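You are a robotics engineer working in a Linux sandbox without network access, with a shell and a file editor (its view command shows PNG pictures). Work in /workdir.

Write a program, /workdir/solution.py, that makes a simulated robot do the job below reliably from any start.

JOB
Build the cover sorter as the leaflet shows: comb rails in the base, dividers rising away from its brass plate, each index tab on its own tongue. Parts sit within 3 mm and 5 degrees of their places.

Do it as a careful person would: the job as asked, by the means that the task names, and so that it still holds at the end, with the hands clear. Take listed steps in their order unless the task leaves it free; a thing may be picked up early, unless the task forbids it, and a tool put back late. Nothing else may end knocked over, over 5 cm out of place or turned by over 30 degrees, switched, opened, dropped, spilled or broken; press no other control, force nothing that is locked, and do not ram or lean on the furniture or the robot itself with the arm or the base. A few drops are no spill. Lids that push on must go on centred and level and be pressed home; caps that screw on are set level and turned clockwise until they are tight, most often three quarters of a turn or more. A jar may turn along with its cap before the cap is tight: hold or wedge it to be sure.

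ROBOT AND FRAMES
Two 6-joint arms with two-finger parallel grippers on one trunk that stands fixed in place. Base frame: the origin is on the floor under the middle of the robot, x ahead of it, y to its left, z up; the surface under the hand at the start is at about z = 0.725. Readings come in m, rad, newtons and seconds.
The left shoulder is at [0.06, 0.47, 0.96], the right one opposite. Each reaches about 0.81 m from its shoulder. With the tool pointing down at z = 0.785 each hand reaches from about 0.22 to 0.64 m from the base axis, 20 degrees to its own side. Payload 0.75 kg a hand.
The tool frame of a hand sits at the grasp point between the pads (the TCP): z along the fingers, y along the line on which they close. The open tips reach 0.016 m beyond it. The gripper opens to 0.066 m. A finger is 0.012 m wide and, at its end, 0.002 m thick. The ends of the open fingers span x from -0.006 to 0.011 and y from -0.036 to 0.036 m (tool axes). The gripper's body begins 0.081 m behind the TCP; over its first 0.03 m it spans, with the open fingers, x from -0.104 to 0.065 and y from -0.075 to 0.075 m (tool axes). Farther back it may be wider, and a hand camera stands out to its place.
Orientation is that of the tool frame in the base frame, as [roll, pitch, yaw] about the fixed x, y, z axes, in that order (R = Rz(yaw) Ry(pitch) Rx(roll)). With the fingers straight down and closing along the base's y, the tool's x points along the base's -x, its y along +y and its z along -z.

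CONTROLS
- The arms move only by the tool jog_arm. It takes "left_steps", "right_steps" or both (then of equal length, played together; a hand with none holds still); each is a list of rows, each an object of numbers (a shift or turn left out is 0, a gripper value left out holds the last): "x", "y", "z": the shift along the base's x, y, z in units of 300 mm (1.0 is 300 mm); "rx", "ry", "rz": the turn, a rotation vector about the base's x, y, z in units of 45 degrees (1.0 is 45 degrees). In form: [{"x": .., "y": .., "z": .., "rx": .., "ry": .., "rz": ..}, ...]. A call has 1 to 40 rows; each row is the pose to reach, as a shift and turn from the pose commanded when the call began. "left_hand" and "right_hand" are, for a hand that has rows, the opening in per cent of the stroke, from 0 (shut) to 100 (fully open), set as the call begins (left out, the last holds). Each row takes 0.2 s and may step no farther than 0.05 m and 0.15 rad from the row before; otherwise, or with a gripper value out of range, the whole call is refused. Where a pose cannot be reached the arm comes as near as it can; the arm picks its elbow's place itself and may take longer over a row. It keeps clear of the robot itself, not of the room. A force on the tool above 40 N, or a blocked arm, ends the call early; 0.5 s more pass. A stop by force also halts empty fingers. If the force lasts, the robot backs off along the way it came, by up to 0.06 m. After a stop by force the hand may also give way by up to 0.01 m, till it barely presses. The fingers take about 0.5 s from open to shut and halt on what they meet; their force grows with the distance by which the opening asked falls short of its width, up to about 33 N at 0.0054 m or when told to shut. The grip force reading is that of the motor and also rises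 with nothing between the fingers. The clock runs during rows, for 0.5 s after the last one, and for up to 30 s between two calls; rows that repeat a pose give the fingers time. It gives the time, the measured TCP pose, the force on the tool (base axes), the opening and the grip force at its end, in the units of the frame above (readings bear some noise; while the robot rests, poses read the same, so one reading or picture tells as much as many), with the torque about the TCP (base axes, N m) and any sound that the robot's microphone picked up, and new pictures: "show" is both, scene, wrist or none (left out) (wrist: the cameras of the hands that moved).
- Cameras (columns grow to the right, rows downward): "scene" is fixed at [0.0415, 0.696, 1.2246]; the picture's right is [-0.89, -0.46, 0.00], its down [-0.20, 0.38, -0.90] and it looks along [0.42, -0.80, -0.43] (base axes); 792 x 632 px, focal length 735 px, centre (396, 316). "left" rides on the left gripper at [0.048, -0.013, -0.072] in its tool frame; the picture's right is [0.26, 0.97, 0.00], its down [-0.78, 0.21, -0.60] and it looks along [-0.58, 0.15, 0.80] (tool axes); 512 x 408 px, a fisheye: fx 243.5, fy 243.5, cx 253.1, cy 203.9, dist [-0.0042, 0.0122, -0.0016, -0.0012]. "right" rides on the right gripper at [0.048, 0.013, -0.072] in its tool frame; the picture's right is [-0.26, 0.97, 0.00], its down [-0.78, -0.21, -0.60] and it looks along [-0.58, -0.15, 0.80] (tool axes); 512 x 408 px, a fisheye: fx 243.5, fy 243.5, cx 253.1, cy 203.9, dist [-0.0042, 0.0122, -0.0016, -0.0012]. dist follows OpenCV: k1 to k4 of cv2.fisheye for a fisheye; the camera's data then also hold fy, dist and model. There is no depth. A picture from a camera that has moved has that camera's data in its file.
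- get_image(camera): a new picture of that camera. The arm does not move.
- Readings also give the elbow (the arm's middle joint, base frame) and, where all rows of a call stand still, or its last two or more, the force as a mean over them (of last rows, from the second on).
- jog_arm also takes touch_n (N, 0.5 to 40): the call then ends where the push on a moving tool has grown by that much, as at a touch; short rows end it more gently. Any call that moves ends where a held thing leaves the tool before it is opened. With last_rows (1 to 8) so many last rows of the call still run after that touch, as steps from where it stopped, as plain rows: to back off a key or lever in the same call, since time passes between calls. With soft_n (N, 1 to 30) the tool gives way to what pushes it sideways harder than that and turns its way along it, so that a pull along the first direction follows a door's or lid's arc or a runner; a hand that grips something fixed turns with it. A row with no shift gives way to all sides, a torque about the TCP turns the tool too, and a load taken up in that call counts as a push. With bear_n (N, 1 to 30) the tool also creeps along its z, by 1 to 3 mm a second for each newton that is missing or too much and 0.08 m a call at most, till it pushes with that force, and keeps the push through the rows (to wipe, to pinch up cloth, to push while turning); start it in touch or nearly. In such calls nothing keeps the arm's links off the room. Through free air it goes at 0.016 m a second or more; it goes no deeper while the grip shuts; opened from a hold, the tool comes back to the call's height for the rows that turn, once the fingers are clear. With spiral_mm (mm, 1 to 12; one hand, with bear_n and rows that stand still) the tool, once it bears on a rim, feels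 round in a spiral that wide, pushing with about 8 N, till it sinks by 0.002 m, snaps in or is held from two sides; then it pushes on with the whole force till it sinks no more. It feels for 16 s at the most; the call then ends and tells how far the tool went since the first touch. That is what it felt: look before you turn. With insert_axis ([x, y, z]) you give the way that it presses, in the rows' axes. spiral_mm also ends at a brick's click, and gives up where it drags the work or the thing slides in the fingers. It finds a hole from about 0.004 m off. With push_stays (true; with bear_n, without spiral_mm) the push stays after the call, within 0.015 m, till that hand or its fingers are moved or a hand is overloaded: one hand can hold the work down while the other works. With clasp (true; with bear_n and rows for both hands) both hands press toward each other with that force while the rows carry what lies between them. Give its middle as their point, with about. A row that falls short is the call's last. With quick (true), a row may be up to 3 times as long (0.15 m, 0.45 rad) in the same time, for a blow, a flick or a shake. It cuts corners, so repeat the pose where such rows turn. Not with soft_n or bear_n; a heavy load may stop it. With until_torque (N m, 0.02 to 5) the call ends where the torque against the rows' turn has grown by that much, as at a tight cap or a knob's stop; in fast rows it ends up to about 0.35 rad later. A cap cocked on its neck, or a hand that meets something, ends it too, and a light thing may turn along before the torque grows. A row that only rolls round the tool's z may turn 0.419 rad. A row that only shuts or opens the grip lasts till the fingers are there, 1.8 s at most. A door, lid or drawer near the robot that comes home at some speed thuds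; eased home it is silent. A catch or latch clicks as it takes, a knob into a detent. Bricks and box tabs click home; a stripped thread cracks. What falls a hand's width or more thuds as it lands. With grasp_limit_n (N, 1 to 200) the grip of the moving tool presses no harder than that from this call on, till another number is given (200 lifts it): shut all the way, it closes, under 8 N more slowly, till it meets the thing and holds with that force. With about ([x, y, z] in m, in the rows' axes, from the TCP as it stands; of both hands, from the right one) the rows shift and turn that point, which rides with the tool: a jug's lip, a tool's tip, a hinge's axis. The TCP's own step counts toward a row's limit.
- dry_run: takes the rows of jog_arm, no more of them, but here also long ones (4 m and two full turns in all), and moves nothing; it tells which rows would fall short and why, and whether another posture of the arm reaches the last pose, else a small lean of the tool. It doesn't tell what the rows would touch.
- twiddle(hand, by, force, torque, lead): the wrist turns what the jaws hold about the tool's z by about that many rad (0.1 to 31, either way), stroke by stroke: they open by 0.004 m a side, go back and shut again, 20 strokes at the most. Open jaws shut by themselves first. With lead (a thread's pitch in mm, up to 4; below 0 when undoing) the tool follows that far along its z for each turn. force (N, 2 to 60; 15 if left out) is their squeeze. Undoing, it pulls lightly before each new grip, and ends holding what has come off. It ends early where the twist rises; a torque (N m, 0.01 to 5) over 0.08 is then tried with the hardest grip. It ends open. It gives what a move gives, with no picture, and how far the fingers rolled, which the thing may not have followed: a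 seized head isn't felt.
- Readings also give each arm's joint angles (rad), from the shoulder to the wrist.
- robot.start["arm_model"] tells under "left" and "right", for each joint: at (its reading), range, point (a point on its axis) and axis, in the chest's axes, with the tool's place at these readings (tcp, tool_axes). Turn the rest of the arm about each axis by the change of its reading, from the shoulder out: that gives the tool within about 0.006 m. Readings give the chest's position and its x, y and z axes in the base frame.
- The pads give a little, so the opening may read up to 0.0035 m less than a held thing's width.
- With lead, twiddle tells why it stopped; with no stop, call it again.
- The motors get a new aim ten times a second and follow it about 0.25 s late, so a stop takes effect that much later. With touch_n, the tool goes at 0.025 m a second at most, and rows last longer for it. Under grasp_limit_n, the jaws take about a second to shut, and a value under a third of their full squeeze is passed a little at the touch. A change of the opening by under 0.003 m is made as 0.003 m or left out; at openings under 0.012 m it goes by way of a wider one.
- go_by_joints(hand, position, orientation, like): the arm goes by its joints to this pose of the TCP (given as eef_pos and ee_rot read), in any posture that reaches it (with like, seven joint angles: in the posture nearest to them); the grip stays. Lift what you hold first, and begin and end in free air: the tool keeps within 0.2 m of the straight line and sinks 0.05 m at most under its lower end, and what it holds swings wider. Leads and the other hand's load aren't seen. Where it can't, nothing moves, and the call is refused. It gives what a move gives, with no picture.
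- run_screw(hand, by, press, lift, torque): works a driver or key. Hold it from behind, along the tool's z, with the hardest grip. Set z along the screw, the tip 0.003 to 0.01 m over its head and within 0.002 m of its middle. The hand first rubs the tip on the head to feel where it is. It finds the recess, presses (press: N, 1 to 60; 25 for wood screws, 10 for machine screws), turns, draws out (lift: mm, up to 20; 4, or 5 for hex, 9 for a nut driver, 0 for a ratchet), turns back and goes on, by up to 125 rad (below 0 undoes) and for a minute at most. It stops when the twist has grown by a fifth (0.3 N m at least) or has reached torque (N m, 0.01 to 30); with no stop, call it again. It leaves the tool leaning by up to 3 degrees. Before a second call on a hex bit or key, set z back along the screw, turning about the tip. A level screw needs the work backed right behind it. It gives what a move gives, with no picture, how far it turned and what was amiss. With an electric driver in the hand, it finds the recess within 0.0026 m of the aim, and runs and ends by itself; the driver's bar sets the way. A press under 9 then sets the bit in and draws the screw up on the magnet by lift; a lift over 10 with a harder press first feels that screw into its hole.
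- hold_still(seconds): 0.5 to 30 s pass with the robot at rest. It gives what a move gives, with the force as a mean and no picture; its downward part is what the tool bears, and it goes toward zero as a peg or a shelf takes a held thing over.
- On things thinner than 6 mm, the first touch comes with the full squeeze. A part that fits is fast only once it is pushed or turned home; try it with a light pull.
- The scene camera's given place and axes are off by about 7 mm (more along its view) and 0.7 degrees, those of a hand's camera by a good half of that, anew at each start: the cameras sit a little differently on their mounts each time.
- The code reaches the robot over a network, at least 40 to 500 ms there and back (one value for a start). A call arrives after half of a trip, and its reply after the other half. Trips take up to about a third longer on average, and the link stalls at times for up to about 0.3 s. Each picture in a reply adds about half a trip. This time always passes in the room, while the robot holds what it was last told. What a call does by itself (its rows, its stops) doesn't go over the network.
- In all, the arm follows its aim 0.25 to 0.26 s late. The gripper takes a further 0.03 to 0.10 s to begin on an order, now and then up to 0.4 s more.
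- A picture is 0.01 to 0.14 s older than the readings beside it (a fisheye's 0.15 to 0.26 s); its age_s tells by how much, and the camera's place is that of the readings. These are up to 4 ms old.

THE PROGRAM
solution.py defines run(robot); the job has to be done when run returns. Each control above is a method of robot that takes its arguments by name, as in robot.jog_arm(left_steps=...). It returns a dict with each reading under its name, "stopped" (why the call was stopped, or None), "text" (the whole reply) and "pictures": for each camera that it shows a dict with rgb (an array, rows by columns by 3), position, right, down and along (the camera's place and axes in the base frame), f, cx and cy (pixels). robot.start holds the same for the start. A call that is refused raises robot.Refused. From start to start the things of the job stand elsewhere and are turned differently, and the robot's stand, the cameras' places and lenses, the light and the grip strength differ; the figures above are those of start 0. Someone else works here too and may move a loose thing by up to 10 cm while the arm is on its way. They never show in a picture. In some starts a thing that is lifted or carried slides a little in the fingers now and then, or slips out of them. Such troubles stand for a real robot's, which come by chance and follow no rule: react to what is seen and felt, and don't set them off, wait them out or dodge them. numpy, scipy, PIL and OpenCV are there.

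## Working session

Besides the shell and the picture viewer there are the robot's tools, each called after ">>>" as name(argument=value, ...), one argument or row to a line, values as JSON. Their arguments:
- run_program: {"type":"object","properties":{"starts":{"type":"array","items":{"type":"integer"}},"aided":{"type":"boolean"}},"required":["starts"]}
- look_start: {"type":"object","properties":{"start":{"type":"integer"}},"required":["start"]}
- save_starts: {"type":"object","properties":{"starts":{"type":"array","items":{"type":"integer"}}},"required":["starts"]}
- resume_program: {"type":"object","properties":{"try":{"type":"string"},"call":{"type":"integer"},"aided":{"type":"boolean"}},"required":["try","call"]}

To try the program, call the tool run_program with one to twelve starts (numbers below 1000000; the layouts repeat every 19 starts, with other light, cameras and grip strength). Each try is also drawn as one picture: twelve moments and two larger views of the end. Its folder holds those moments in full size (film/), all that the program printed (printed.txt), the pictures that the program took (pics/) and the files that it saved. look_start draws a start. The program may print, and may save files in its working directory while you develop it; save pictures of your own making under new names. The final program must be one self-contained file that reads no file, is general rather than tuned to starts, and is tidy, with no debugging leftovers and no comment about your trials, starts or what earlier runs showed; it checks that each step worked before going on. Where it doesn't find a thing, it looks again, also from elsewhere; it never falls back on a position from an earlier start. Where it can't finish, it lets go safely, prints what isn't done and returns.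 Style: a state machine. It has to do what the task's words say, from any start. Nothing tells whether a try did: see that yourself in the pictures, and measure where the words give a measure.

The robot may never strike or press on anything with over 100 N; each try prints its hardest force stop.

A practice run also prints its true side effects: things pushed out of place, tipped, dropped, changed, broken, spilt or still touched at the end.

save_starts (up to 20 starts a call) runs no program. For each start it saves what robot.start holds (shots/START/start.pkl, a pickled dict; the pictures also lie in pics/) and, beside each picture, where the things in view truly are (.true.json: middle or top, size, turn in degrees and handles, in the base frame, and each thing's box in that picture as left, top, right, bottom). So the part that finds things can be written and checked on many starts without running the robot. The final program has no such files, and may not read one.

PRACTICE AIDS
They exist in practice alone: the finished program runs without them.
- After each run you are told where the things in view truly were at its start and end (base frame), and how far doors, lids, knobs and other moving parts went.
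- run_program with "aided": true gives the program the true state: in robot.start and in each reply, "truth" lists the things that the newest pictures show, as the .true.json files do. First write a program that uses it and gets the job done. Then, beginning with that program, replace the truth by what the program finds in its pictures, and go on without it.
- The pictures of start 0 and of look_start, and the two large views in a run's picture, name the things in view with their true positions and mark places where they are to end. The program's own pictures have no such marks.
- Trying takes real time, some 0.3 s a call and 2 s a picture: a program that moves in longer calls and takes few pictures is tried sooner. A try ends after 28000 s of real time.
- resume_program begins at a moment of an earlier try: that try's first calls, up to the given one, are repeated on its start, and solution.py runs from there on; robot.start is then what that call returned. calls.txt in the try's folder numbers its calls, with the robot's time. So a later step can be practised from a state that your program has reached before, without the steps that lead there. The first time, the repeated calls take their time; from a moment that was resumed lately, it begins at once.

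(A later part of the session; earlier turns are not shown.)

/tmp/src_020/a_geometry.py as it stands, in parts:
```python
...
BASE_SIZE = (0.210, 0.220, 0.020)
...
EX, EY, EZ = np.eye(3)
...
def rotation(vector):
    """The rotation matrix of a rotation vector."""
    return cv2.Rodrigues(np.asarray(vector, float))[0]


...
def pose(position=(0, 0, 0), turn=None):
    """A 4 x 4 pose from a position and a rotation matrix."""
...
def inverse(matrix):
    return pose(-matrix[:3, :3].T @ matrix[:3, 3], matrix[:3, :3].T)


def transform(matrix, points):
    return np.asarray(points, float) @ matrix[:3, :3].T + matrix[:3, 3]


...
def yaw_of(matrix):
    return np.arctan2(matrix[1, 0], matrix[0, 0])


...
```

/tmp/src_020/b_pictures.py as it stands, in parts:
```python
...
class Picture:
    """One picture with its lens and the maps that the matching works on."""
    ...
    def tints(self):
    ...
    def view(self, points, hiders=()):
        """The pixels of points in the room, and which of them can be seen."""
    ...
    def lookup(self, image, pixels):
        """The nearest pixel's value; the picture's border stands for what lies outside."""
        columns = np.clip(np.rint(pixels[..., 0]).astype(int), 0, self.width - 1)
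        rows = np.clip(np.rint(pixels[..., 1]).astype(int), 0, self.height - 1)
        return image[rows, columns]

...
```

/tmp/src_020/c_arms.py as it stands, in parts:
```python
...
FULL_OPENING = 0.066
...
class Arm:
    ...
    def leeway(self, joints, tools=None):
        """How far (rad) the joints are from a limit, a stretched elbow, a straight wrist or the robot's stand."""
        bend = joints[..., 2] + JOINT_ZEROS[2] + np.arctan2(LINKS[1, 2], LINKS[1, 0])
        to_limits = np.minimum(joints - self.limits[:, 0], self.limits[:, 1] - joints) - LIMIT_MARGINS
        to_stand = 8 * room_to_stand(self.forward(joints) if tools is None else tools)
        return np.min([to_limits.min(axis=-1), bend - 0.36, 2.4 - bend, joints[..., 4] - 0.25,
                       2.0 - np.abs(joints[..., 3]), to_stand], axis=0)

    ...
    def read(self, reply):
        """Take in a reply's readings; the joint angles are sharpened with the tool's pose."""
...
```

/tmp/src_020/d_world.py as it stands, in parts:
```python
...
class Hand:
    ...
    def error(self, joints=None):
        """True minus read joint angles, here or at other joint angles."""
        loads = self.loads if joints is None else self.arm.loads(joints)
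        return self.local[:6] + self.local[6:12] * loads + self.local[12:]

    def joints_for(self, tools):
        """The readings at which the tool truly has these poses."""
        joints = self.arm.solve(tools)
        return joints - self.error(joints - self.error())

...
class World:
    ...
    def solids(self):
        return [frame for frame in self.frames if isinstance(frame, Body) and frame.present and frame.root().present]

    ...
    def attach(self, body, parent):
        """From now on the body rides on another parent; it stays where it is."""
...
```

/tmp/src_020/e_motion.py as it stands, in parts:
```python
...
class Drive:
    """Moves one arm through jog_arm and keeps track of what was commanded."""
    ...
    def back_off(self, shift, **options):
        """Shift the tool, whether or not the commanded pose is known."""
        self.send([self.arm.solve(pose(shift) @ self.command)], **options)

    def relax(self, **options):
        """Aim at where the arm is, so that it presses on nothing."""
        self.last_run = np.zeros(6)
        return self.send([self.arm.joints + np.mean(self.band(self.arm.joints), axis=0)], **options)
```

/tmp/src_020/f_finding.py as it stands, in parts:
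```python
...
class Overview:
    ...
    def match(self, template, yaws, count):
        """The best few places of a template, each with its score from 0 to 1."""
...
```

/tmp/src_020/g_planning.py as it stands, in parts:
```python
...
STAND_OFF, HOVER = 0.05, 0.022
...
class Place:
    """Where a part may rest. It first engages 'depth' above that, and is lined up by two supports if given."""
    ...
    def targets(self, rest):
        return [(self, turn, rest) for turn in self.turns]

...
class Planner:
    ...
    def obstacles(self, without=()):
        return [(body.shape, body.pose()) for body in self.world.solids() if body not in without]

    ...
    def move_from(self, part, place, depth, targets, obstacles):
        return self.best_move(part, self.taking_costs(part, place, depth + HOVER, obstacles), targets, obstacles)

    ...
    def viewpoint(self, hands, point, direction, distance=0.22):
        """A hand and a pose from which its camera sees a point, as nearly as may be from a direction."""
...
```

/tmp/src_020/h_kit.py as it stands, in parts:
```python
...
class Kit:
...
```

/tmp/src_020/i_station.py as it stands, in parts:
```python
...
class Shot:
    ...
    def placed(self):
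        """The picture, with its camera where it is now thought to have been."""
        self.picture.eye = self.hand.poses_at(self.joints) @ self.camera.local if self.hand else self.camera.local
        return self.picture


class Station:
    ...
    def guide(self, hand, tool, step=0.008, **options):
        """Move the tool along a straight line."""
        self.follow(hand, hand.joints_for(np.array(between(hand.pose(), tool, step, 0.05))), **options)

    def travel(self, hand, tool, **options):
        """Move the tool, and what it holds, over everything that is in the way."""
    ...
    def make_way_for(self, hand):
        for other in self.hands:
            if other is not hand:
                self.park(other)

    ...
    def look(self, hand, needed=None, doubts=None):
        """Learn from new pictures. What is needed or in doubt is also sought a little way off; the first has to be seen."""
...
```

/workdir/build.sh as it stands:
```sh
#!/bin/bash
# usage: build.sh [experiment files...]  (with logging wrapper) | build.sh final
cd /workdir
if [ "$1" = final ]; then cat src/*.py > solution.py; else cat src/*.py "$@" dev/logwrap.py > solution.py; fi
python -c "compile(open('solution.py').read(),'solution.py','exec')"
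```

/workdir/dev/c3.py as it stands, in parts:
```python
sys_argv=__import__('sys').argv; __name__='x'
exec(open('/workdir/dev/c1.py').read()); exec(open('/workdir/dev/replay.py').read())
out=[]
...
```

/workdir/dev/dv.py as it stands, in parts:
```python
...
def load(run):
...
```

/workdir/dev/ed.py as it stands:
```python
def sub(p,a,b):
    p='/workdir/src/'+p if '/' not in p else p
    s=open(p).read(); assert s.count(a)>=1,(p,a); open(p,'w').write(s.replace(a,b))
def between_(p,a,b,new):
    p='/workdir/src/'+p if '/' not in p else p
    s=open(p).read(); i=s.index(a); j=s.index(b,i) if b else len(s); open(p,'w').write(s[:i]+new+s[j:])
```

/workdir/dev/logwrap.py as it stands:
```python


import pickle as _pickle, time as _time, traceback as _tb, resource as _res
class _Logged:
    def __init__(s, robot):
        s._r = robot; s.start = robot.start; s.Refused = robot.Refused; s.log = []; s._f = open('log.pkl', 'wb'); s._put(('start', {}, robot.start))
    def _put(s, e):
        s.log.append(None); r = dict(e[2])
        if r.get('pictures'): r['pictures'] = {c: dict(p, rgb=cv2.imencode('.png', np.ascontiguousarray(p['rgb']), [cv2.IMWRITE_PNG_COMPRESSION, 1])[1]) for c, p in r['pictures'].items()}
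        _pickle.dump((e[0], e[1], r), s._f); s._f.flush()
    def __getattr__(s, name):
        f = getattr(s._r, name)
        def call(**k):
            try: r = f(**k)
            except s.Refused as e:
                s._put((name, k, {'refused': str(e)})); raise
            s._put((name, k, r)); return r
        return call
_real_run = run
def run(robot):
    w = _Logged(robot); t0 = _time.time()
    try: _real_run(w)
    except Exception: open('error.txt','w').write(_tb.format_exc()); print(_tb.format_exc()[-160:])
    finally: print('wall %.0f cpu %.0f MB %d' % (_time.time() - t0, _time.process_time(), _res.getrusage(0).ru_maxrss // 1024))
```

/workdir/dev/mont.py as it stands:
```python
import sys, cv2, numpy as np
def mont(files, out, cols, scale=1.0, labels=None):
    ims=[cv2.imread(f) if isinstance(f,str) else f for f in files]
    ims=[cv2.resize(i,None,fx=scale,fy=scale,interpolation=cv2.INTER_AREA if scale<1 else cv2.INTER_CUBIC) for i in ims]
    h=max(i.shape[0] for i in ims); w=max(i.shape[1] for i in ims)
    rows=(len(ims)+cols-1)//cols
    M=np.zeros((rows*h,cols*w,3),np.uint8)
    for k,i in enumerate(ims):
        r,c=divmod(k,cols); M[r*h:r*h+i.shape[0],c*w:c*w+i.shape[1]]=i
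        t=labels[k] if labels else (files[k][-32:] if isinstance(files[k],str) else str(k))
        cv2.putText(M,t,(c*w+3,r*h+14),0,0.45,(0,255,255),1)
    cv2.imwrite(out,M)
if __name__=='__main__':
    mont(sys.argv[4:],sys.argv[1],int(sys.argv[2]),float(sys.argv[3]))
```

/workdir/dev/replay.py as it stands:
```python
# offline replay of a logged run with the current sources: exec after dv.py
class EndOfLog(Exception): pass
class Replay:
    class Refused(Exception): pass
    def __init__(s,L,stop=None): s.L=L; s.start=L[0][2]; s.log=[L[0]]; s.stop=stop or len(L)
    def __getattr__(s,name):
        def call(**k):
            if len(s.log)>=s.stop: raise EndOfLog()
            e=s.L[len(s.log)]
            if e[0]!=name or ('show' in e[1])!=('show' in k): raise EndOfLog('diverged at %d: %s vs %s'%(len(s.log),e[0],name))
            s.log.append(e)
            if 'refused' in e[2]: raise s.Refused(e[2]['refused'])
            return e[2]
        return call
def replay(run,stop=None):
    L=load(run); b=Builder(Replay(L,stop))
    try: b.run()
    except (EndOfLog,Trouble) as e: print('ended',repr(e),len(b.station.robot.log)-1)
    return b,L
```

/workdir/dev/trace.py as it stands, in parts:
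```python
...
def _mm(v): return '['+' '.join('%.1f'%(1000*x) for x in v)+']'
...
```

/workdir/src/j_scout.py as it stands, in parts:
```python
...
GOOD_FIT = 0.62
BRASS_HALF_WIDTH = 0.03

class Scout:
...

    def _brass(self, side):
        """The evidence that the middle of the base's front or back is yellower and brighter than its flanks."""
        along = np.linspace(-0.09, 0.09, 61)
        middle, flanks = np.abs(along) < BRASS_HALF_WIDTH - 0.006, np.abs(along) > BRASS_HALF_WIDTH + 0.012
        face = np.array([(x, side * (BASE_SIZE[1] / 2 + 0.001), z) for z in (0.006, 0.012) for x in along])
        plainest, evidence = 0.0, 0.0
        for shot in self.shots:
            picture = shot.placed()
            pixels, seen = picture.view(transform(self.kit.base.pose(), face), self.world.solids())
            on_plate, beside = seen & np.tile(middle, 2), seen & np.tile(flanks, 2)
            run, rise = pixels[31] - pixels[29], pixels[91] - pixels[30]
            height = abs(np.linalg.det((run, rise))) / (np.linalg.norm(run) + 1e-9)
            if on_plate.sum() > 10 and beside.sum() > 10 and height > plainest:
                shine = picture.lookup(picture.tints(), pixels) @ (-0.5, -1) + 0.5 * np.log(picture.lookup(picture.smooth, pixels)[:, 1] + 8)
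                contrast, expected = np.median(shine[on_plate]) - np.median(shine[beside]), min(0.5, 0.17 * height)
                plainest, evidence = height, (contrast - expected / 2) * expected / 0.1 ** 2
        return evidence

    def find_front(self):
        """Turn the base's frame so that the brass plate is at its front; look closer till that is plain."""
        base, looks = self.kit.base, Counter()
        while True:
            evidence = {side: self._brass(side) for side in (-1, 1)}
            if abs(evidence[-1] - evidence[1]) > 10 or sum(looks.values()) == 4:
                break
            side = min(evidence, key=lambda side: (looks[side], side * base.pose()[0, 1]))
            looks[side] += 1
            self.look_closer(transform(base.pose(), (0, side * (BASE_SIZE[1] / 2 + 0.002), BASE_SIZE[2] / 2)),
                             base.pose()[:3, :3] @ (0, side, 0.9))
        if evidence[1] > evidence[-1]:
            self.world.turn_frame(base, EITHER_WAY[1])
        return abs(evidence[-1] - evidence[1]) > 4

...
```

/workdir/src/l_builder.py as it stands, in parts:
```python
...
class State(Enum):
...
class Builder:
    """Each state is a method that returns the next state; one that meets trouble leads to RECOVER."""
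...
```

```bash
cd /workdir && export OMP_NUM_THREADS=1; python - <<'E'
exec(open('/workdir/dev/ed.py').read())
between_('j_scout.py','    def _brass(','    def find_front','''    def _brass(self, side):
        """The evidence that the middle of the base's front or back is yellower than its flanks."""
        along = np.linspace(-0.09, 0.09, 61)
        middle, flanks = np.abs(along) < BRASS_HALF_WIDTH - 0.006, np.abs(along) > BRASS_HALF_WIDTH + 0.007
        face = np.array([(x, side * (BASE_SIZE[1] / 2 + 0.001), z) for z in (0.006, 0.012) for x in along])
        evidence = 0.0
        for shot in self.shots:
            picture = shot.placed()
            pixels, seen = picture.view(transform(self.kit.base.pose(), face), self.world.solids())
            on_plate, beside = seen & np.tile(middle, 2), seen & np.tile(flanks, 2)
            if on_plate.sum() > 10 and beside.sum() > 10:
                run, rise = pixels[31] - pixels[29], pixels[91] - pixels[30]
                expected = min(0.26, 0.07 + 0.1 * abs(np.linalg.det((run, rise))) / np.linalg.norm(run))
                yellow = picture.lookup(picture.tints(), pixels) @ (-0.55, -1)
                evidence += (np.median(yellow[on_plate]) - np.median(yellow[beside]) - expected / 2) * expected / 0.055 ** 2
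        return evidence

''')
sub('j_scout.py','BRASS_HALF_WIDTH = 0.03','BRASS_HALF_WIDTH = 0.035')
E
grep -l "left the tool\|slipped" runs/*/printed.txt runs/*/trace.txt runs/*/calls.txt 2>/dev/null; grep -h "slipped\|left the tool" runs/*/trace.txt | head; cat dev/judge.py; python - <<'E'
exec(open('/workdir/dev/dv.py').read())
L=load('020_start44'); print([t for t in L[100][2]['truth']][:2] if L[100][2].get('truth') else [e[2]['truth'][:2] for e in L[100:110] if e[2].get('truth')][0])
E
cat runs/020_*/trace.txt runs/014_*/trace.txt | grep " fit " | python -c "
import sys,re,collections
low=collections.Counter(); n=0
for l in sys.stdin:
    for name,f in re.findall(r'(base|railR|drack)!?:(\S+)',l):
        F=[(int(a),int(b)) for a,b in re.findall(r's?(\d+)/(\d+)',f)]; best=max(F); n+=1
        if best[0]<50 and best[1]>=40: low[name,best[0]//10*10,min(best[1]//50*50,200)]+=1
print(n,sorted(low.items()))"
```

```text
runs/014_start24/printed.txt
runs/014_start31/printed.txt
runs/014_start24/trace.txt
runs/014_start31/trace.txt
585 1360 CARRY TROUBLE Trouble('the purple tab has slipped out of the fingers')
401 948 LIFT TROUBLE Trouble('the divider 1 has slipped out of the fingers')
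# final truth (last sightings in an aided log) against the nominal places on the true base
exec(open('/workdir/dev/dv.py').read())
def judge(things):
    base=[t for t in things if 'base' in t['name']][0]; out=[]; worst=0
    def nominal(B):
        N={('rail',s):(transform(B,(s*GROOVE_X,0,.036))) for s in(-1,1)}
        for k in range(7):
            H=DIVIDER_HEIGHTS[k]+(TONGUE_HEIGHT if k else 0); N['divider',k]=transform(B,(0,(k-3)*SLOT_PITCH,.02+H/2))
            if k: N[TAB_COLOURS[k],k]=transform(B,(TONGUE_X[k],(k-3)*SLOT_PITCH,.02+DIVIDER_HEIGHTS[k]+.013))
        return N
    best=None
    for dy in np.radians(np.linspace(-.6,.6,13)):
        B=upright(*base['centre'][:2],TABLE_Z,np.radians(base['yaw'])+dy); rows=[]
        for (key,k),p in nominal(B).items():
            C=[t for t in things if key in t['name']]
            if not C: rows.append((99,key,k,0)); continue
            t=min(C,key=lambda t:np.linalg.norm(t['centre']-p)); rows.append((1000*np.linalg.norm(t['centre']-p),key,k,t.get('tilt',0)))
        s=sum(min(r[0],5)**2 for r in rows)
        if best is None or s<best[0]: best=(s,rows)
    rows=best[1]
    return ('OK ' if max(r[0] for r in rows)<3 else 'BAD ')+' '.join('%s%d:%.1f/%d'%(r[1][:3],r[2],r[0],r[3]) for r in sorted(rows,reverse=True)[:3])+' maxtilt %d'%max(r[3] for r in rows)
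if __name__=='__main__':
  for run in sys.argv[1:]:
    L=load(run.split('/')[-1]); T={}
    for e in L[-12:]:
        for t in e[2].get('truth') or []:
            T[(t['name'],round(t['size'][2]*100),tuple(np.round(np.array(t['centre'])*50)) if 'rail' in t['name'] else 0)]=t
    print(run,judge(list(T.values())) if T else 'no truth'); del L
[{'name': 'sorter base', 'centre': [0.332, -0.03, 0.735], 'size': [0.21, 0.22, 0.02], 'yaw': -89.0, 'tilt': 0, 'foot_top_z': [0.725, 0.745]}, {'name': 'comb rail', 'centre': [0.386, 0.159, 0.759], 'size': [0.196, 0.006, 0.048], 'yaw': -4.0, 'tilt': 0, 'foot_top_z': [0.735, 0.783]}]
5011 [(('base', 20, 100), 1), (('base', 30, 200), 1), (('base', 40, 0), 1), (('base', 40, 50), 1), (('railR', 40, 150), 1)]
```

```bash
cd /workdir && export OMP_NUM_THREADS=1; python - <<'E'
exec(open('/workdir/dev/dv.py').read())
for run,c,key,hgt in(('014_start24',585,'purple',.026),('014_start31',401,'divider',.056)):
    L=load(run)
    for k in range(c-4,c+8):
        n,a,r=L[k]; h='left' if 'left_steps' in a else 'right'
        T=[(t['centre'],t['yaw'],t['tilt']) for t in r.get('truth') or [] if key in t['name'] and abs(t['size'][2]-hgt)<.003]
        print(k,n,h,len(a.get(h+'_steps',[])),r.get('clock'),r.get(h+'_eef_pos'),r.get(h+'_grip_width'),r.get('stopped'),T if r.get('pictures') else '', 'thud' in r.get('text',''))
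E
```

```text
581 jog_arm left 7 1351.2 [0.6015, 0.1639, 0.7493] 0.0462 None  False
582 jog_arm left 4 1352.9 [0.6009, 0.1643, 0.7492] 0.031 None  False
583 jog_arm left 6 1355.0 [0.5975, 0.1662, 0.7675] 0.031 None  False
584 jog_arm left 1 1356.1 [0.5979, 0.166, 0.7682] 0.031 None [([0.594, 0.163, 0.757], 62.0, 1)] False
585 jog_arm left 24 1359.5 [0.5904, 0.1622, 0.8721] 0.0 stopped in row 6 (left hand): the held thing left the tool; the commanded pose is now the measured one  False
586 jog_arm left 4 1361.5 [0.5903, 0.1623, 0.8719] 0.0081 None  False
587 jog_arm left 3 1362.9 [0.5806, 0.1678, 0.9073] 0.0081 None  False
588 go_by_joints right 0 1364.0 [0.3328, -0.388, 1.0509] 0.0127 None  False
589 jog_arm left 16 1368.2 [0.3308, 0.0371, 1.0422] 0.066 None  False
590 jog_arm left 1 1369.2 [0.3308, 0.0368, 1.0429] 0.066 None [([0.594, 0.163, 0.738], 66.0, 0)] False
591 jog_arm left 16 1373.5 [0.2514, 0.1499, 1.0209] 0.066 None  False
592 jog_arm left 1 1374.5 [0.2514, 0.15, 1.0209] 0.066 None [([0.594, 0.163, 0.738], 66.0, 0)] False
397 jog_arm right 1 939.3 [0.3441, -0.2726, 0.8119] 0.0191 None [([0.347, -0.25, 0.763], -97.0, 0)] False
398 jog_arm right 2 941.7 [0.3449, -0.2729, 0.8116] 0.0191 None  False
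399 jog_arm right 6 943.8 [0.3451, -0.2711, 0.7874] 0.0191 None  False
400 jog_arm right 4 945.5 [0.345, -0.2713, 0.7873] 0.0039 None  False
401 jog_arm right 9 948.1 [0.3449, -0.2714, 0.8235] 0.0 stopped in row 9 (right hand): the held thing left the tool; the commanded pose is now the measured one  False
402 jog_arm right 4 949.8 [0.3448, -0.2715, 0.8237] 0.0082 None  False
403 jog_arm right 3 951.3 [0.3401, -0.2767, 0.8622] 0.0082 None  False
404 go_by_joints right 0 952.4 [0.3405, -0.2768, 0.8626] 0.0082 None  False
405 jog_arm right 22 957.8 [0.3263, -0.3898, 1.0519] 0.0082 None  False
406 jog_arm left 23 963.3 [0.3306, 0.0511, 1.0392] 0.0655 None  False
407 jog_arm left 1 964.3 [0.3307, 0.0509, 1.0394] 0.0655 None [([0.347, -0.253, 0.763], -96.0, 0)] False
408 jog_arm left 11 967.6 [0.2623, 0.1264, 1.0177] 0.0655 None  False
```

```bash
cd /workdir && export OMP_NUM_THREADS=1; cat > dev/e11.py <<'E'

# drop experiment: open the fingers a few cm into the lift, then take close shots
_plan=[]; DROPS=[]
def _choose(s):
    kit=s.kit; rnd=s.world.random
    if not hasattr(s,'_todo'):
        rnd=np.random.default_rng(int(1e4*abs(kit.base.pose()[0,3])))
        T=list(rnd.permutation(6)); s._rnd=rnd
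        s._todo=[(kit.tabs[k],j>=3) for j,k in enumerate(T)]+[(kit.rails[0],0),(kit.rails[1],1),(kit.dividers[6],0),(kit.dividers[5],0),(kit.dividers[1],1),(kit.dividers[4],1)]
    if not s._todo: return State.FINISH
    s.part,s._bad=s._todo.pop(0); s.troubles.clear()
    if s.part.place is None: return State.CHOOSE
    s.move=s.planner.move_from(s.part,s.part.body.pose(),s.part.place.depth+.02,Place(None,s.part.body.pose(),.03,either_way=False).targets(0),s.planner.obstacles([s.part.body]))
    return State.APPROACH if s.move.hand is not None else State.CHOOSE
def _lift(s):
    st,hand,body=s.station,s.move.hand,s.part.body; h=s._rnd.uniform(.028,.05); start=body.pose()
    st.guide(hand,pose(EZ*h)@hand.pose(),.005)
    if s._bad:
        sg=s._rnd.choice((-1,1))
        off=pose((0,0,.026))@pose((0,0,0),rotation(EX*sg*.3))@pose((0,0,-.026)) if s.part.colour else pose((0,sg*.005,0))
        try: st.guide(hand,body.pose()@off@inverse(body.local),.005)
        except Trouble: pass
    drop=body.pose(); s.world.attach(body,None); s.part.place=None
    hand.drive.relax(opening=s.part.grips.widths[s.move.grip]+.006,hold=3)
    st.guide(hand,hand.pose()@pose(-EZ*STAND_OFF))
    body.present=False; calls=[]
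    point=transform(start,body.shape.bounds.mean(axis=0))
    for a in s._rnd.uniform(0,6)+np.arange(3)*2.09:
        hh,tool=s.planner.viewpoint(st.hands,point,np.array((np.cos(a),np.sin(a),1.2)),.2 if s.part.colour else .26)
        if hh is not None:
            st.make_way_for(hh); st.travel(hh,tool,opening=FULL_OPENING); st.look(hh); calls.append(len(st.robot.log)-1)
    key='rail' if 'rail' in body.name else body.name.split()[0]
    T=[t for t in st.reply.get('truth') or [] if key in t['name'] and abs(t['size'][2]-np.ptp(body.shape.bounds[:,2]))<.003]
    t=min(T,key=lambda t:np.linalg.norm(t['centre']-point)) if T else None
    DROPS.append((body.name,int(s._bad),round(h*1000),calls,drop,t and _mm((t['centre']-point)@start[:3,:3]),t and (t['yaw'],round(np.degrees(yaw_of(start))),t['tilt'],t['foot_top_z'])))
    open('drops.txt','w').write('\n'.join(str(d[:4]+d[5:]) for d in DROPS)+'\n')
    return State.CHOOSE
Builder.choose=_choose; Builder.lift=_lift; Builder.recover=lambda s:(s.move.hand.drive.back_off(EZ*.05,opening=.05),State.CHOOSE)[1]
Kit.in_order0=Kit.in_order; Kit.sits=lambda s,p:True
E
./build.sh dev/e11.py dev/trace.py
```

```text
(no output)
```

>>> run_program(
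  starts=[33,53,35,36,56],
  aided=true,
)

```text
start 33: the program ran to its end; ended at 643 s after 233 calls; force stops 0; side effects: none; picture: runs/021_start33/film.png
truly, at the start (base frame, m): sorter base middle [0.381, -0.093, 0.735], turned -86.0 degrees; comb rail middle [0.39, 0.122, 0.759], turned -7.0 degrees; comb rail middle [0.385, 0.078, 0.759], turned -7.0 degrees; plywood divider middle [0.319, -0.349, 0.763], turned -92.0 degrees; plywood divider middle [0.281, -0.348, 0.773], turned -92.0 degrees; red index tab middle [0.327, 0.22, 0.738], turned -94.0 degrees; plywood divider middle [0.395, -0.351, 0.779], turned -92.0 degrees; orange index tab middle [0.578, 0.282, 0.738], turned 115.0 degrees; plywood divider middle [0.471, -0.353, 0.784], turned -92.0 degrees; yellow index tab middle [0.363, 0.231, 0.738], turned 104.0 degrees; plywood divider middle [0.357, -0.35, 0.79], turned -92.0 degrees; green index tab middle [0.482, 0.308, 0.738], turned -166.0 degrees; plywood divider middle [0.509, -0.354, 0.795], turned -92.0 degrees; blue index tab middle [0.468, 0.183, 0.738], turned 94.0 degrees; plywood divider middle [0.433, -0.352, 0.801], turned -92.0 degrees; purple index tab middle [0.4, 0.317, 0.738], turned 116.0 degrees
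truly, at the end (base frame, m): sorter base middle [0.381, -0.093, 0.735], turned -86.0 degrees; comb rail middle [0.394, 0.151, 0.747], turned -2.0 degrees; comb rail middle [0.385, 0.079, 0.759], turned -7.0 degrees; plywood divider middle [0.319, -0.349, 0.763], turned -92.0 degrees; plywood divider middle [0.239, -0.353, 0.743], turned -101.0 degrees; red index tab middle [0.342, 0.208, 0.731], turned -34.0 degrees; plywood divider middle [0.398, -0.351, 0.779], turned -92.0 degrees; orange index tab middle [0.579, 0.283, 0.738], turned 115.0 degrees; plywood divider middle [0.471, -0.353, 0.784], turned -92.0 degrees; yellow index tab middle [0.375, 0.239, 0.731], turned 91.0 degrees; plywood divider middle [0.381, -0.351, 0.794], turned -92.0 degrees; green index tab middle [0.483, 0.308, 0.738], turned -165.0 degrees; plywood divider middle [0.509, -0.355, 0.795], turned -91.0 degrees; blue index tab middle [0.343, 0.173, 0.731], turned 85.0 degrees; plywood divider middle [0.433, -0.35, 0.801], turned -91.0 degrees; purple index tab middle [0.476, 0.351, 0.731], turned 125.0 degrees
wall 1029 cpu 88 MB 311

start 53: the program ran to its end; ended at 690 s after 227 calls; force stops 0; side effects: divider on the floor; tab on the floor; picture: runs/021_start53/film.png
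truly, at the start (base frame, m): sorter base middle [0.494, -0.064, 0.735], turned -88.0 degrees; comb rail middle [0.414, 0.148, 0.759], turned -9.0 degrees; comb rail middle [0.407, 0.104, 0.759], turned -9.0 degrees; plywood divider middle [0.344, -0.313, 0.763], turned -98.0 degrees; plywood divider middle [0.307, -0.307, 0.773], turned -98.0 degrees; red index tab middle [0.481, 0.385, 0.738], turned 67.0 degrees; plywood divider middle [0.42, -0.324, 0.779], turned -98.0 degrees; orange index tab middle [0.301, 0.231, 0.738], turned 128.0 degrees; plywood divider middle [0.495, -0.334, 0.784], turned -98.0 degrees; yellow index tab middle [0.469, 0.232, 0.738], turned -7.0 degrees; plywood divider middle [0.382, -0.318, 0.79], turned -98.0 degrees; green index tab middle [0.48, 0.295, 0.738], turned -38.0 degrees; plywood divider middle [0.532, -0.34, 0.795], turned -98.0 degrees; blue index tab middle [0.402, 0.253, 0.738], turned 162.0 degrees; plywood divider middle [0.457, -0.329, 0.801], turned -98.0 degrees; purple index tab middle [0.572, 0.325, 0.738], turned -81.0 degrees
truly, at the end (base frame, m): sorter base middle [0.494, -0.064, 0.735], turned -88.0 degrees; comb rail middle [0.413, 0.148, 0.759], turned -8.0 degrees; comb rail middle [0.399, 0.054, 0.741], turned -2.0 degrees; plywood divider middle [0.343, -0.313, 0.763], turned -98.0 degrees; plywood divider middle [-0.082, -0.771, 0.002], turned -116.0 degrees; red index tab middle [0.453, 0.397, 0.731], turned 66.0 degrees; plywood divider middle [0.42, -0.324, 0.779], turned -98.0 degrees; orange index tab middle [0.11, 0.242, 0.006], turned -167.0 degrees; plywood divider middle [0.498, -0.335, 0.785], turned -98.0 degrees; yellow index tab middle [0.469, 0.232, 0.738], turned -7.0 degrees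; plywood divider middle [0.348, -0.315, 0.789], turned -98.0 degrees; green index tab middle [0.482, 0.293, 0.738], turned -39.0 degrees; plywood divider middle [0.533, -0.34, 0.795], turned -98.0 degrees; blue index tab middle [0.431, 0.245, 0.738], turned 163.0 degrees; plywood divider middle [0.457, -0.33, 0.801], turned -98.0 degrees; purple index tab middle [0.539, 0.318, 0.738], turned -80.0 degrees
wall 1108 cpu 84 MB 310

start 35: the program ran to its end; ended at 705 s after 236 calls; force stops 0; side effects: none; picture: runs/021_start35/film.png
truly, at the start (base frame, m): sorter base middle [0.374, -0.041, 0.735], turned -174.0 degrees; comb rail middle [0.41, 0.234, 0.759], turned 25.0 degrees; comb rail middle [0.429, 0.195, 0.759], turned 25.0 degrees; plywood divider middle [0.394, -0.29, 0.763], turned -108.0 degrees; plywood divider middle [0.358, -0.278, 0.773], turned -108.0 degrees; plywood divider middle [0.466, -0.313, 0.779], turned -108.0 degrees; orange index tab middle [0.378, 0.409, 0.738], turned 65.0 degrees; plywood divider middle [0.539, -0.336, 0.784], turned -108.0 degrees; yellow index tab middle [0.536, -0.087, 0.738], turned 30.0 degrees; plywood divider middle [0.43, -0.301, 0.79], turned -108.0 degrees; green index tab middle [0.61, 0.24, 0.738], turned -126.0 degrees; plywood divider middle [0.575, -0.348, 0.795], turned -108.0 degrees; blue index tab middle [0.641, 0.429, 0.738], turned -160.0 degrees; plywood divider middle [0.503, -0.325, 0.801], turned -108.0 degrees; purple index tab middle [0.309, 0.136, 0.738], turned -86.0 degrees; large slotted holder middle [0.466, -0.313, 0.737], turned -108.0 degrees
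truly, at the end (base frame, m): sorter base middle [0.374, -0.041, 0.735], turned -174.0 degrees; comb rail middle [0.41, 0.236, 0.759], turned 25.0 degrees; comb rail middle [0.43, 0.197, 0.759], turned 25.0 degrees; plywood divider middle [0.392, -0.289, 0.763], turned -108.0 degrees; plywood divider middle [0.351, -0.276, 0.787], turned -108.0 degrees; red index tab middle [0.437, 0.334, 0.738], turned 49.0 degrees; plywood divider middle [0.466, -0.313, 0.779], turned -108.0 degrees; orange index tab middle [0.377, 0.409, 0.738], turned 65.0 degrees; plywood divider middle [0.542, -0.337, 0.785], turned -108.0 degrees; yellow index tab middle [0.539, -0.096, 0.731], turned 35.0 degrees; plywood divider middle [0.413, -0.296, 0.78], turned -108.0 degrees; green index tab middle [0.575, 0.258, 0.731], turned -120.0 degrees; plywood divider middle [0.576, -0.346, 0.795], turned -108.0 degrees; blue index tab middle [0.642, 0.429, 0.738], turned -161.0 degrees; plywood divider middle [0.529, -0.331, 0.805], turned -108.0 degrees; purple index tab middle [0.303, 0.135, 0.738], turned -86.0 degrees
wall 1133 cpu 85 MB 335

start 36: the program ran to its end; ended at 690 s after 229 calls; force stops 0; side effects: none; picture: runs/021_start36/film.png
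truly, at the start (base frame, m): sorter base middle [0.5, -0.06, 0.735], turned -2.0 degrees; comb rail middle [0.429, 0.185, 0.759], turned -8.0 degrees; comb rail middle [0.423, 0.142, 0.759], turned -8.0 degrees; plywood divider middle [0.34, -0.333, 0.763], turned -81.0 degrees; plywood divider middle [0.302, -0.339, 0.773], turned -81.0 degrees; red index tab middle [0.359, 0.019, 0.738], turned -51.0 degrees; plywood divider middle [0.415, -0.321, 0.779], turned -81.0 degrees; orange index tab middle [0.567, 0.103, 0.738], turned -26.0 degrees; plywood divider middle [0.49, -0.309, 0.784], turned -81.0 degrees; yellow index tab middle [0.421, 0.307, 0.738], turned 82.0 degrees; plywood divider middle [0.377, -0.327, 0.79], turned -81.0 degrees; green index tab middle [0.612, 0.278, 0.738], turned -27.0 degrees; plywood divider middle [0.527, -0.303, 0.795], turned -81.0 degrees; blue index tab middle [0.267, 0.225, 0.738], turned -76.0 degrees; plywood divider middle [0.452, -0.315, 0.801], turned -81.0 degrees; purple index tab middle [0.487, 0.281, 0.738], turned 137.0 degrees
truly, at the end (base frame, m): sorter base middle [0.5, -0.06, 0.735], turned -2.0 degrees; comb rail middle [0.44, 0.231, 0.728], turned -7.0 degrees; comb rail middle [0.422, 0.142, 0.759], turned -8.0 degrees; plywood divider middle [0.341, -0.333, 0.763], turned -81.0 degrees; plywood divider middle [0.325, -0.335, 0.776], turned -81.0 degrees; red index tab middle [0.358, 0.019, 0.738], turned -51.0 degrees; plywood divider middle [0.418, -0.32, 0.779], turned -81.0 degrees; orange index tab middle [0.566, 0.103, 0.738], turned -26.0 degrees; plywood divider middle [0.49, -0.309, 0.784], turned -81.0 degrees; yellow index tab middle [0.421, 0.307, 0.738], turned 82.0 degrees; plywood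 divider middle [0.401, -0.321, 0.796], turned -79.0 degrees; green index tab middle [0.632, 0.246, 0.731], turned 65.0 degrees; plywood divider middle [0.527, -0.304, 0.795], turned -80.0 degrees; blue index tab middle [0.295, 0.232, 0.731], turned -76.0 degrees; plywood divider middle [0.452, -0.311, 0.801], turned -81.0 degrees; purple index tab middle [0.523, 0.319, 0.731], turned 138.0 degrees
wall 1147 cpu 87 MB 310

start 56: the program ran to its end; ended at 683 s after 240 calls; force stops 0; side effects: none; picture: runs/021_start56/film.png
truly, at the start (base frame, m): sorter base middle [0.466, -0.053, 0.735], turned -89.0 degrees; comb rail middle [0.515, 0.184, 0.759], turned 0.0 degrees; comb rail middle [0.515, 0.14, 0.759], turned 0.0 degrees; plywood divider middle [0.38, -0.316, 0.763], turned -85.0 degrees; plywood divider middle [0.342, -0.319, 0.773], turned -85.0 degrees; red index tab middle [0.542, 0.271, 0.738], turned 34.0 degrees; plywood divider middle [0.456, -0.309, 0.779], turned -85.0 degrees; orange index tab middle [0.462, 0.255, 0.738], turned 40.0 degrees; plywood divider middle [0.531, -0.302, 0.784], turned -85.0 degrees; yellow index tab middle [0.713, 0.274, 0.738], turned 120.0 degrees; plywood divider middle [0.418, -0.312, 0.79], turned -85.0 degrees; green index tab middle [0.672, 0.198, 0.738], turned 83.0 degrees; plywood divider middle [0.569, -0.298, 0.795], turned -85.0 degrees; blue index tab middle [0.44, 0.392, 0.738], turned 4.0 degrees; plywood divider middle [0.493, -0.305, 0.801], turned -85.0 degrees; purple index tab middle [0.353, 0.119, 0.738], turned 105.0 degrees
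truly, at the end (base frame, m): sorter base middle [0.466, -0.053, 0.735], turned -89.0 degrees; comb rail middle [0.513, 0.224, 0.743], turned -7.0 degrees; comb rail middle [0.521, 0.079, 0.728], turned 1.0 degrees; plywood divider middle [0.38, -0.316, 0.763], turned -85.0 degrees; plywood divider middle [0.335, -0.321, 0.787], turned -85.0 degrees; red index tab middle [0.6, 0.248, 0.731], turned -68.0 degrees; plywood divider middle [0.459, -0.309, 0.779], turned -85.0 degrees; orange index tab middle [0.411, 0.312, 0.731], turned 41.0 degrees; plywood divider middle [0.531, -0.302, 0.784], turned -85.0 degrees; yellow index tab middle [0.741, 0.273, 0.731], turned 101.0 degrees; plywood divider middle [0.442, -0.305, 0.795], turned -85.0 degrees; green index tab middle [0.672, 0.198, 0.738], turned 83.0 degrees; plywood divider middle [0.569, -0.297, 0.795], turned -85.0 degrees; blue index tab middle [0.438, 0.392, 0.738], turned 4.0 degrees; plywood divider middle [0.491, -0.311, 0.801], turned -85.0 degrees; purple index tab middle [0.353, 0.119, 0.738], turned 105.0 degrees
approach: the left arm was stopped (out of reach)
wall 1089 cpu 85 MB 311
```

```bash
cd /workdir; for r in runs/021_*; do echo $r; sed -E 's/\[[0-9]+, [0-9]+, [0-9]+\], //; s/[()]//g' $r/drops.txt | tr -d "'"; done; grep -B8 TROUBLE runs/021_start56/trace.txt | cut -c1-170; python - <<'E'
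exec(open('/workdir/dev/dv.py').read())
L=load('021_start56')
for k,e in enumerate(L):
    if 'out of reach' in e[2].get('text',''): print(k,e[2]['text'][:700])
E
```

```text
runs/021_start33
orange tab, 0, 42, [-1.3 4.5 0.0], 115.0, 116, 0, [0.725, 0.751]
yellow tab, 0, 33, [-1.1 2.7 0.0], 104.0, 104, 0, [0.725, 0.751]
green tab, 0, 48, [-2.3 -3.3 0.0], -165.0, 15, 0, [0.725, 0.751]
purple tab, 1, 40, [-4.1 -81.1 -6.7], 125.0, 115, 90, [0.725, 0.737]
blue tab, 1, 47, [-1.1 129.1 -6.7], 88.0, 94, 90, [0.725, 0.737]
red tab, 1, 41, [-14.0 -15.5 -6.9], -34.0, 87, 90, [0.725, 0.737]
comb rail, 0, 44, [-2.0 -1.8 -0.0], -7.0, -7, 0, [0.735, 0.783]
comb rail, 1, 44, [-1.8 26.0 -12.1], -2.0, -6, 109, [0.733, 0.76]
divider 7, 0, 41, [0.9 -3.6 -0.3], -91.0, -91, 0, [0.735, 0.867]
divider 6, 0, 45, [3.7 -4.3 -0.8], -91.0, -91, 0, [0.735, 0.856]
divider 2, 1, 43, [7.7 -47.2 -30.5], -101.0, -91, 110, [0.722, 0.765]
divider 5, 1, 29, [2.6 19.3 3.8], -92.0, -91, 27, [0.744, 0.844]
runs/021_start35
red tab, 0, 44, [0.7 -7.5 0.0], 49.0, 49, 0, [0.725, 0.751]
blue tab, 0, 47, [7.2 -10.1 0.0], -161.0, 20, 0, [0.725, 0.751]
orange tab, 0, 44, [-0.5 -10.3 0.1], 65.0, 66, 0, [0.725, 0.751]
purple tab, 1, 44, [-3.9 1.4 0.0], -86.0, 95, 0, [0.725, 0.751]
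green tab, 1, 34, [-6.9 30.5 -6.9], -120.0, 55, 90, [0.725, 0.737]
yellow tab, 1, 30, [-4.6 -15.0 -7.0], 35.0, 31, 90, [0.725, 0.737]
comb rail, 0, 37, [-2.1 7.2 0.0], 25.0, -154, 0, [0.735, 0.783]
comb rail, 1, 31, [-3.6 6.4 0.1], 25.0, -154, 0, [0.735, 0.783]
divider 7, 0, 48, [6.6 23.3 3.9], -108.0, -106, 25, [0.744, 0.866]
divider 6, 0, 42, [8.5 -4.6 -0.8], -108.0, -106, 0, [0.735, 0.856]
divider 2, 1, 50, [6.0 -10.5 13.3], -108.0, -107, 0, [0.749, 0.826]
divider 5, 1, 34, [7.8 -23.7 -10.3], -108.0, -107, 58, [0.749, 0.812]
runs/021_start36
orange tab, 0, 36, [2.2 0.9 -0.0], -26.0, 154, 0, [0.725, 0.751]
red tab, 0, 44, [2.3 1.6 0.0], -51.0, 129, 0, [0.725, 0.751]
yellow tab, 0, 31, [-0.3 2.8 0.0], 82.0, 82, 0, [0.725, 0.751]
green tab, 1, 46, [-30.8 21.5 -7.1], 65.0, 153, 90, [0.725, 0.737]
blue tab, 1, 46, [0.5 -27.2 -6.9], -76.0, 104, 90, [0.725, 0.737]
purple tab, 1, 44, [0.5 -50.5 -7.0], 138.0, 137, 90, [0.725, 0.737]
comb rail, 0, 33, [-3.1 -0.5 0.1], -8.0, -8, 0, [0.735, 0.783]
comb rail, 1, 48, [-3.0 -43.8 0.2], -8.0, -8, 0, [0.735, 0.783]
divider 7, 0, 37, [-4.7 -0.0 -0.4], -81.0, -81, 0, [0.735, 0.867]
divider 6, 0, 45, [0.8 0.0 -1.1], -80.0, -81, 0, [0.735, 0.856]
divider 2, 1, 40, [-0.8 22.3 2.3], -81.0, -81, 40, [0.745, 0.807]
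divider 5, 1, 48, [-2.3 24.5 5.5], -79.0, -81, 29, [0.745, 0.846]
runs/021_start53
blue tab, 0, 41, [27.4 1.4 -0.0], 163.0, -18, 0, [0.725, 0.751]
yellow tab, 0, 49, [3.1 -0.5 -0.0], -7.0, 172, 0, [0.725, 0.751]
green tab, 0, 46, [3.1 -0.7 0.0], -38.0, 142, 0, [0.725, 0.751]
purple tab, 1, 28, [-0.3 37.4 0.1], -80.0, 99, 180, [0.725, 0.751]
orange tab, 1, 48, None, None
red tab, 1, 34, [-0.5 32.8 -7.1], 66.0, 67, 90, [0.725, 0.737]
comb rail, 0, 39, [3.2 -1.8 -0.1], -8.0, 172, 0, [0.735, 0.783]
comb rail, 1, 50, [2.9 -45.1 0.2], -8.0, 172, 0, [0.735, 0.783]
divider 7, 0, 49, [0.4 24.8 3.8], -98.0, -98, 25, [0.744, 0.866]
divider 6, 0, 40, [-1.5 -2.4 -1.0], -98.0, -98, 0, [0.735, 0.856]
divider 2, 1, 46, [512.8 -321.4 -771.7], -116.0, -98, 90, [0.0, 0.005]
divider 5, 1, 33, [0.5 -36.1 -1.2], -98.0, -99, 46, [0.749, 0.829]
runs/021_start56
purple tab, 0, 41, [-1.7 -6.8 -0.0], 105.0, 106, 0, [0.725, 0.751]
blue tab, 0, 31, [-7.7 5.4 0.0], 4.0, -175, 0, [0.725, 0.751]
yellow tab, 1, 40, [-24.0 -27.1 -7.0], 101.0, 121, 90, [0.725, 0.737]
orange tab, 1, 38, [4.4 67.3 -7.2], 41.0, 41, 90, [0.725, 0.737]
red tab, 1, 46, [39.8 -62.0 -6.7], -68.0, 34, 90, [0.725, 0.737]
comb rail, 0, 41, [8.0 40.0 0.3], 2.0, 3, 0, [0.735, 0.783]
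comb rail, 1, 35, [7.4 32.8 -15.9], -7.0, 3, 111, [0.725, 0.761]
divider 7, 0, 45, [8.0 3.0 -0.2], -85.0, -84, 0, [0.735, 0.867]
divider 6, 0, 41, [4.4 2.3 -0.9], -85.0, -84, 0, [0.735, 0.856]
divider 2, 1, 45, [4.1 -4.8 13.4], -85.0, -84, 0, [0.749, 0.826]
divider 5, 1, 48, [-0.6 26.3 4.7], -85.0, -84, 28, [0.745, 0.846]
20 39       fit railR:92/38 rail:91/89 rail:83/65 orange:100/15 blue:80/15 purple:93/15
20 39       fit base:81/72 drack:86/69 d1:95/65 d2:70/71 d3:81/69 d4:100/49 d5:76/79 d6:94/78 d7:97/83
20 39       fit railR:97/38 rail:85/98 rail:87/87 red:93/15 yellow:100/15 green:93/16 blue:100/19
21 39       fit camera:s92/1777
21 39 SURVEY -> CHOOSE base [460.8 -48.9 725.0] -88.0
21 39 CHOOSE -> APPROACH green tab left grip 157 cost 4.6 home False goal [665.0 204.0 725.0] 82
25 86       fit base:s83/194 railR:87/97+s95/48 rail:94/40+s91/138 rail:90/169+s95/98 red:100/17 orange:93/47 yellow:95/68+s79/19 blue:s100/18 purple:s100/15 green:92/40+
27 89       fit base:s83/194 railR:87/87+s97/48 rail:s93/138 rail:88/137+s94/98 red:100/14 orange:91/36 yellow:97/81+s74/15 blue:s100/18 purple:s100/15 green:91/58
30 94 APPROACH TROUBLE Trouble('the left arm was stopped (out of reach)')
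30 clock: 94.1
left_eef_pos: [0.662, 0.1942, 0.7472]
left_ee_rot: [3.129, -0.396, -0.143]
left_wrist_force: [-4.1, 2.4, 3.2]
left_torque: [0.01, 0.09, 0.03]
left_grip_width: 0.0459
left_grip_force: 0.0
left_joint angles: [0.463, 1.185, 0.0, 0.677, -0.14, 0.901, -2.759]
left_elbow: [0.329, 0.336, 1.018]
left hand out of reach, approached as far as the arm can: row 3 (row 3: joint 2 at its end (1 is at the shoulder); short by 0.005 m and 0.017 rad)
right_eef_pos: [0.3298, -0.3923, 1.0509]
right_ee_rot: [3.128, -0.007, -3.128]
right_wrist_force: [1.6, 0.0, 0.7]
right_torque: [-0.01, -0.04, -0.02]
right_grip_width: 0.0659
right_grip_force: 0.1
right_joint angles: [0.269, -0.255, 0.0, 1.874, 0.016, 
```

```bash
cd /workdir && export OMP_NUM_THREADS=1; cat > /tmp/r.py <<'E'
exec(open('/workdir/dev/dv.py').read()); exec(open('/workdir/dev/e11.py').read()); exec(open('/workdir/dev/replay.py').read())
_s=Drive.send
def send(s,aims,**k):
    r=_s(s,aims,**k)
    if len(s.robot.log)>22: print(len(s.robot.log)-1,'aim',aims[-1],'got',s.arm.joints,'lee %.3f'%s.arm.leeway(s.arm.joints))
    return r
Drive.send=send
b,L=replay('021_start56',31); h=b.move.hand; print(h.arm.limits.T,h.error()); t=b.part.body.pose()@b.part.grips.takes[b.move.grip]; print(h.joints_for(t),h.arm.leeway(h.joints_for(t)),t[:3,3]); print(inverse(h.pose())@t)
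E
cd /tmp && python /tmp/r.py
```

```text
22 aim [ 0.2702 -0.2743  1.8676  0.0161  1.5254  0.2562] got [ 0.2687 -0.2482  1.8707  0.0175  1.5253  0.2536] lee 0.614
24 aim [-0.4693  1.0101  0.8292  0.1335  0.8867  2.7836] got [-0.4671  1.0143  0.846   0.1342  0.8903  2.7798] lee 0.192
25 aim [-0.4693  1.0101  0.8292  0.1335  0.8867  2.7836] got [-0.4672  1.015   0.843   0.134   0.8889  2.78  ] lee 0.192
26 aim [-0.4716  1.1013  0.7348  0.1438  0.9047  2.7464] got [-0.4698  1.1103  0.7424  0.1427  0.9067  2.7517] lee 0.096
27 aim [-0.4716  1.1013  0.7348  0.1438  0.9047  2.7464] got [-0.47    1.1113  0.7418  0.1427  0.9065  2.7517] lee 0.095
28 aim [-0.4614  1.1983  0.6191  0.1333  0.9237  2.7597] got [-0.467   1.1775  0.6491  0.1392  0.9085  2.7536] lee 0.029
29 aim [-0.4579  1.2247  0.6014  0.1301  0.9367  2.764 ] got [-0.4629  1.1753  0.6303  0.1326  0.921   2.7589] lee 0.031
30 aim [-0.4594  1.2531  0.6076  0.139   0.9372  2.7615] got [-0.4626  1.1847  0.6772  0.1399  0.9017  2.7589] lee 0.022
approach: the left arm was stopped (out of reach)
ended EndOfLog() 30
[[-3.0543 -1.8151  0.0349 -3.0543 -1.8326 -3.0543]
 [ 3.0543  1.2217  3.1067  3.0543  2.1991  3.0543]] [ 0.0113  0.0007 -0.0043  0.0033  0.0634 -0.0203]
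[-0.4634  1.2037  0.6312  0.1362  0.9214  2.758 ] 0.0030105835267878606 [0.6597 0.2044 0.7464]
[[ 1.      0.0053  0.0061  0.0046]
 [-0.0053  1.      0.0039  0.0023]
 [-0.0061 -0.0039  1.     -0.001 ]
 [ 0.      0.      0.      1.    ]]
```

```bash
cd /workdir && export OMP_NUM_THREADS=1; cat > /tmp/r.py <<'E'
exec(open('/workdir/dev/dv.py').read())
import re
ims=[];big=[]
for run in('021_start33','021_start36','021_start53','021_start56'):
    L=load(run)
    for line in open(f'/workdir/runs/{run}/drops.txt'):
        m=re.match(r"\('([^']+)', (\d), \d+, (\[[\d, ]+\])",line); name,calls=m.group(1),eval(m.group(3))
        for c in calls:
            r=L[c][2]; cam=[k for k in r['pictures'] if k!='scene'][0]; p=Picture(r['pictures'][cam])
            if 'tab' in name and m.group(2)=='1':
                t=[t for t in r['truth'] if t['name'].startswith(name.split()[0])]
                if not t or len(ims)>=33: continue
                u=np.rint(p.view(np.array([t[0]['centre']]))[0][0]).astype(int).clip(0,(511,407))
                im=cv2.copyMakeBorder(p.rgb[...,::-1],40,40,40,40,cv2.BORDER_CONSTANT)[u[1]:u[1]+80,u[0]:u[0]+80]
                ims.append(cv2.resize(im,None,fx=2,fy=2,interpolation=cv2.INTER_CUBIC))
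mont(ims,'/tmp/a.png',9,1)
E
python /tmp/r.py
```

```text
(no output)
```

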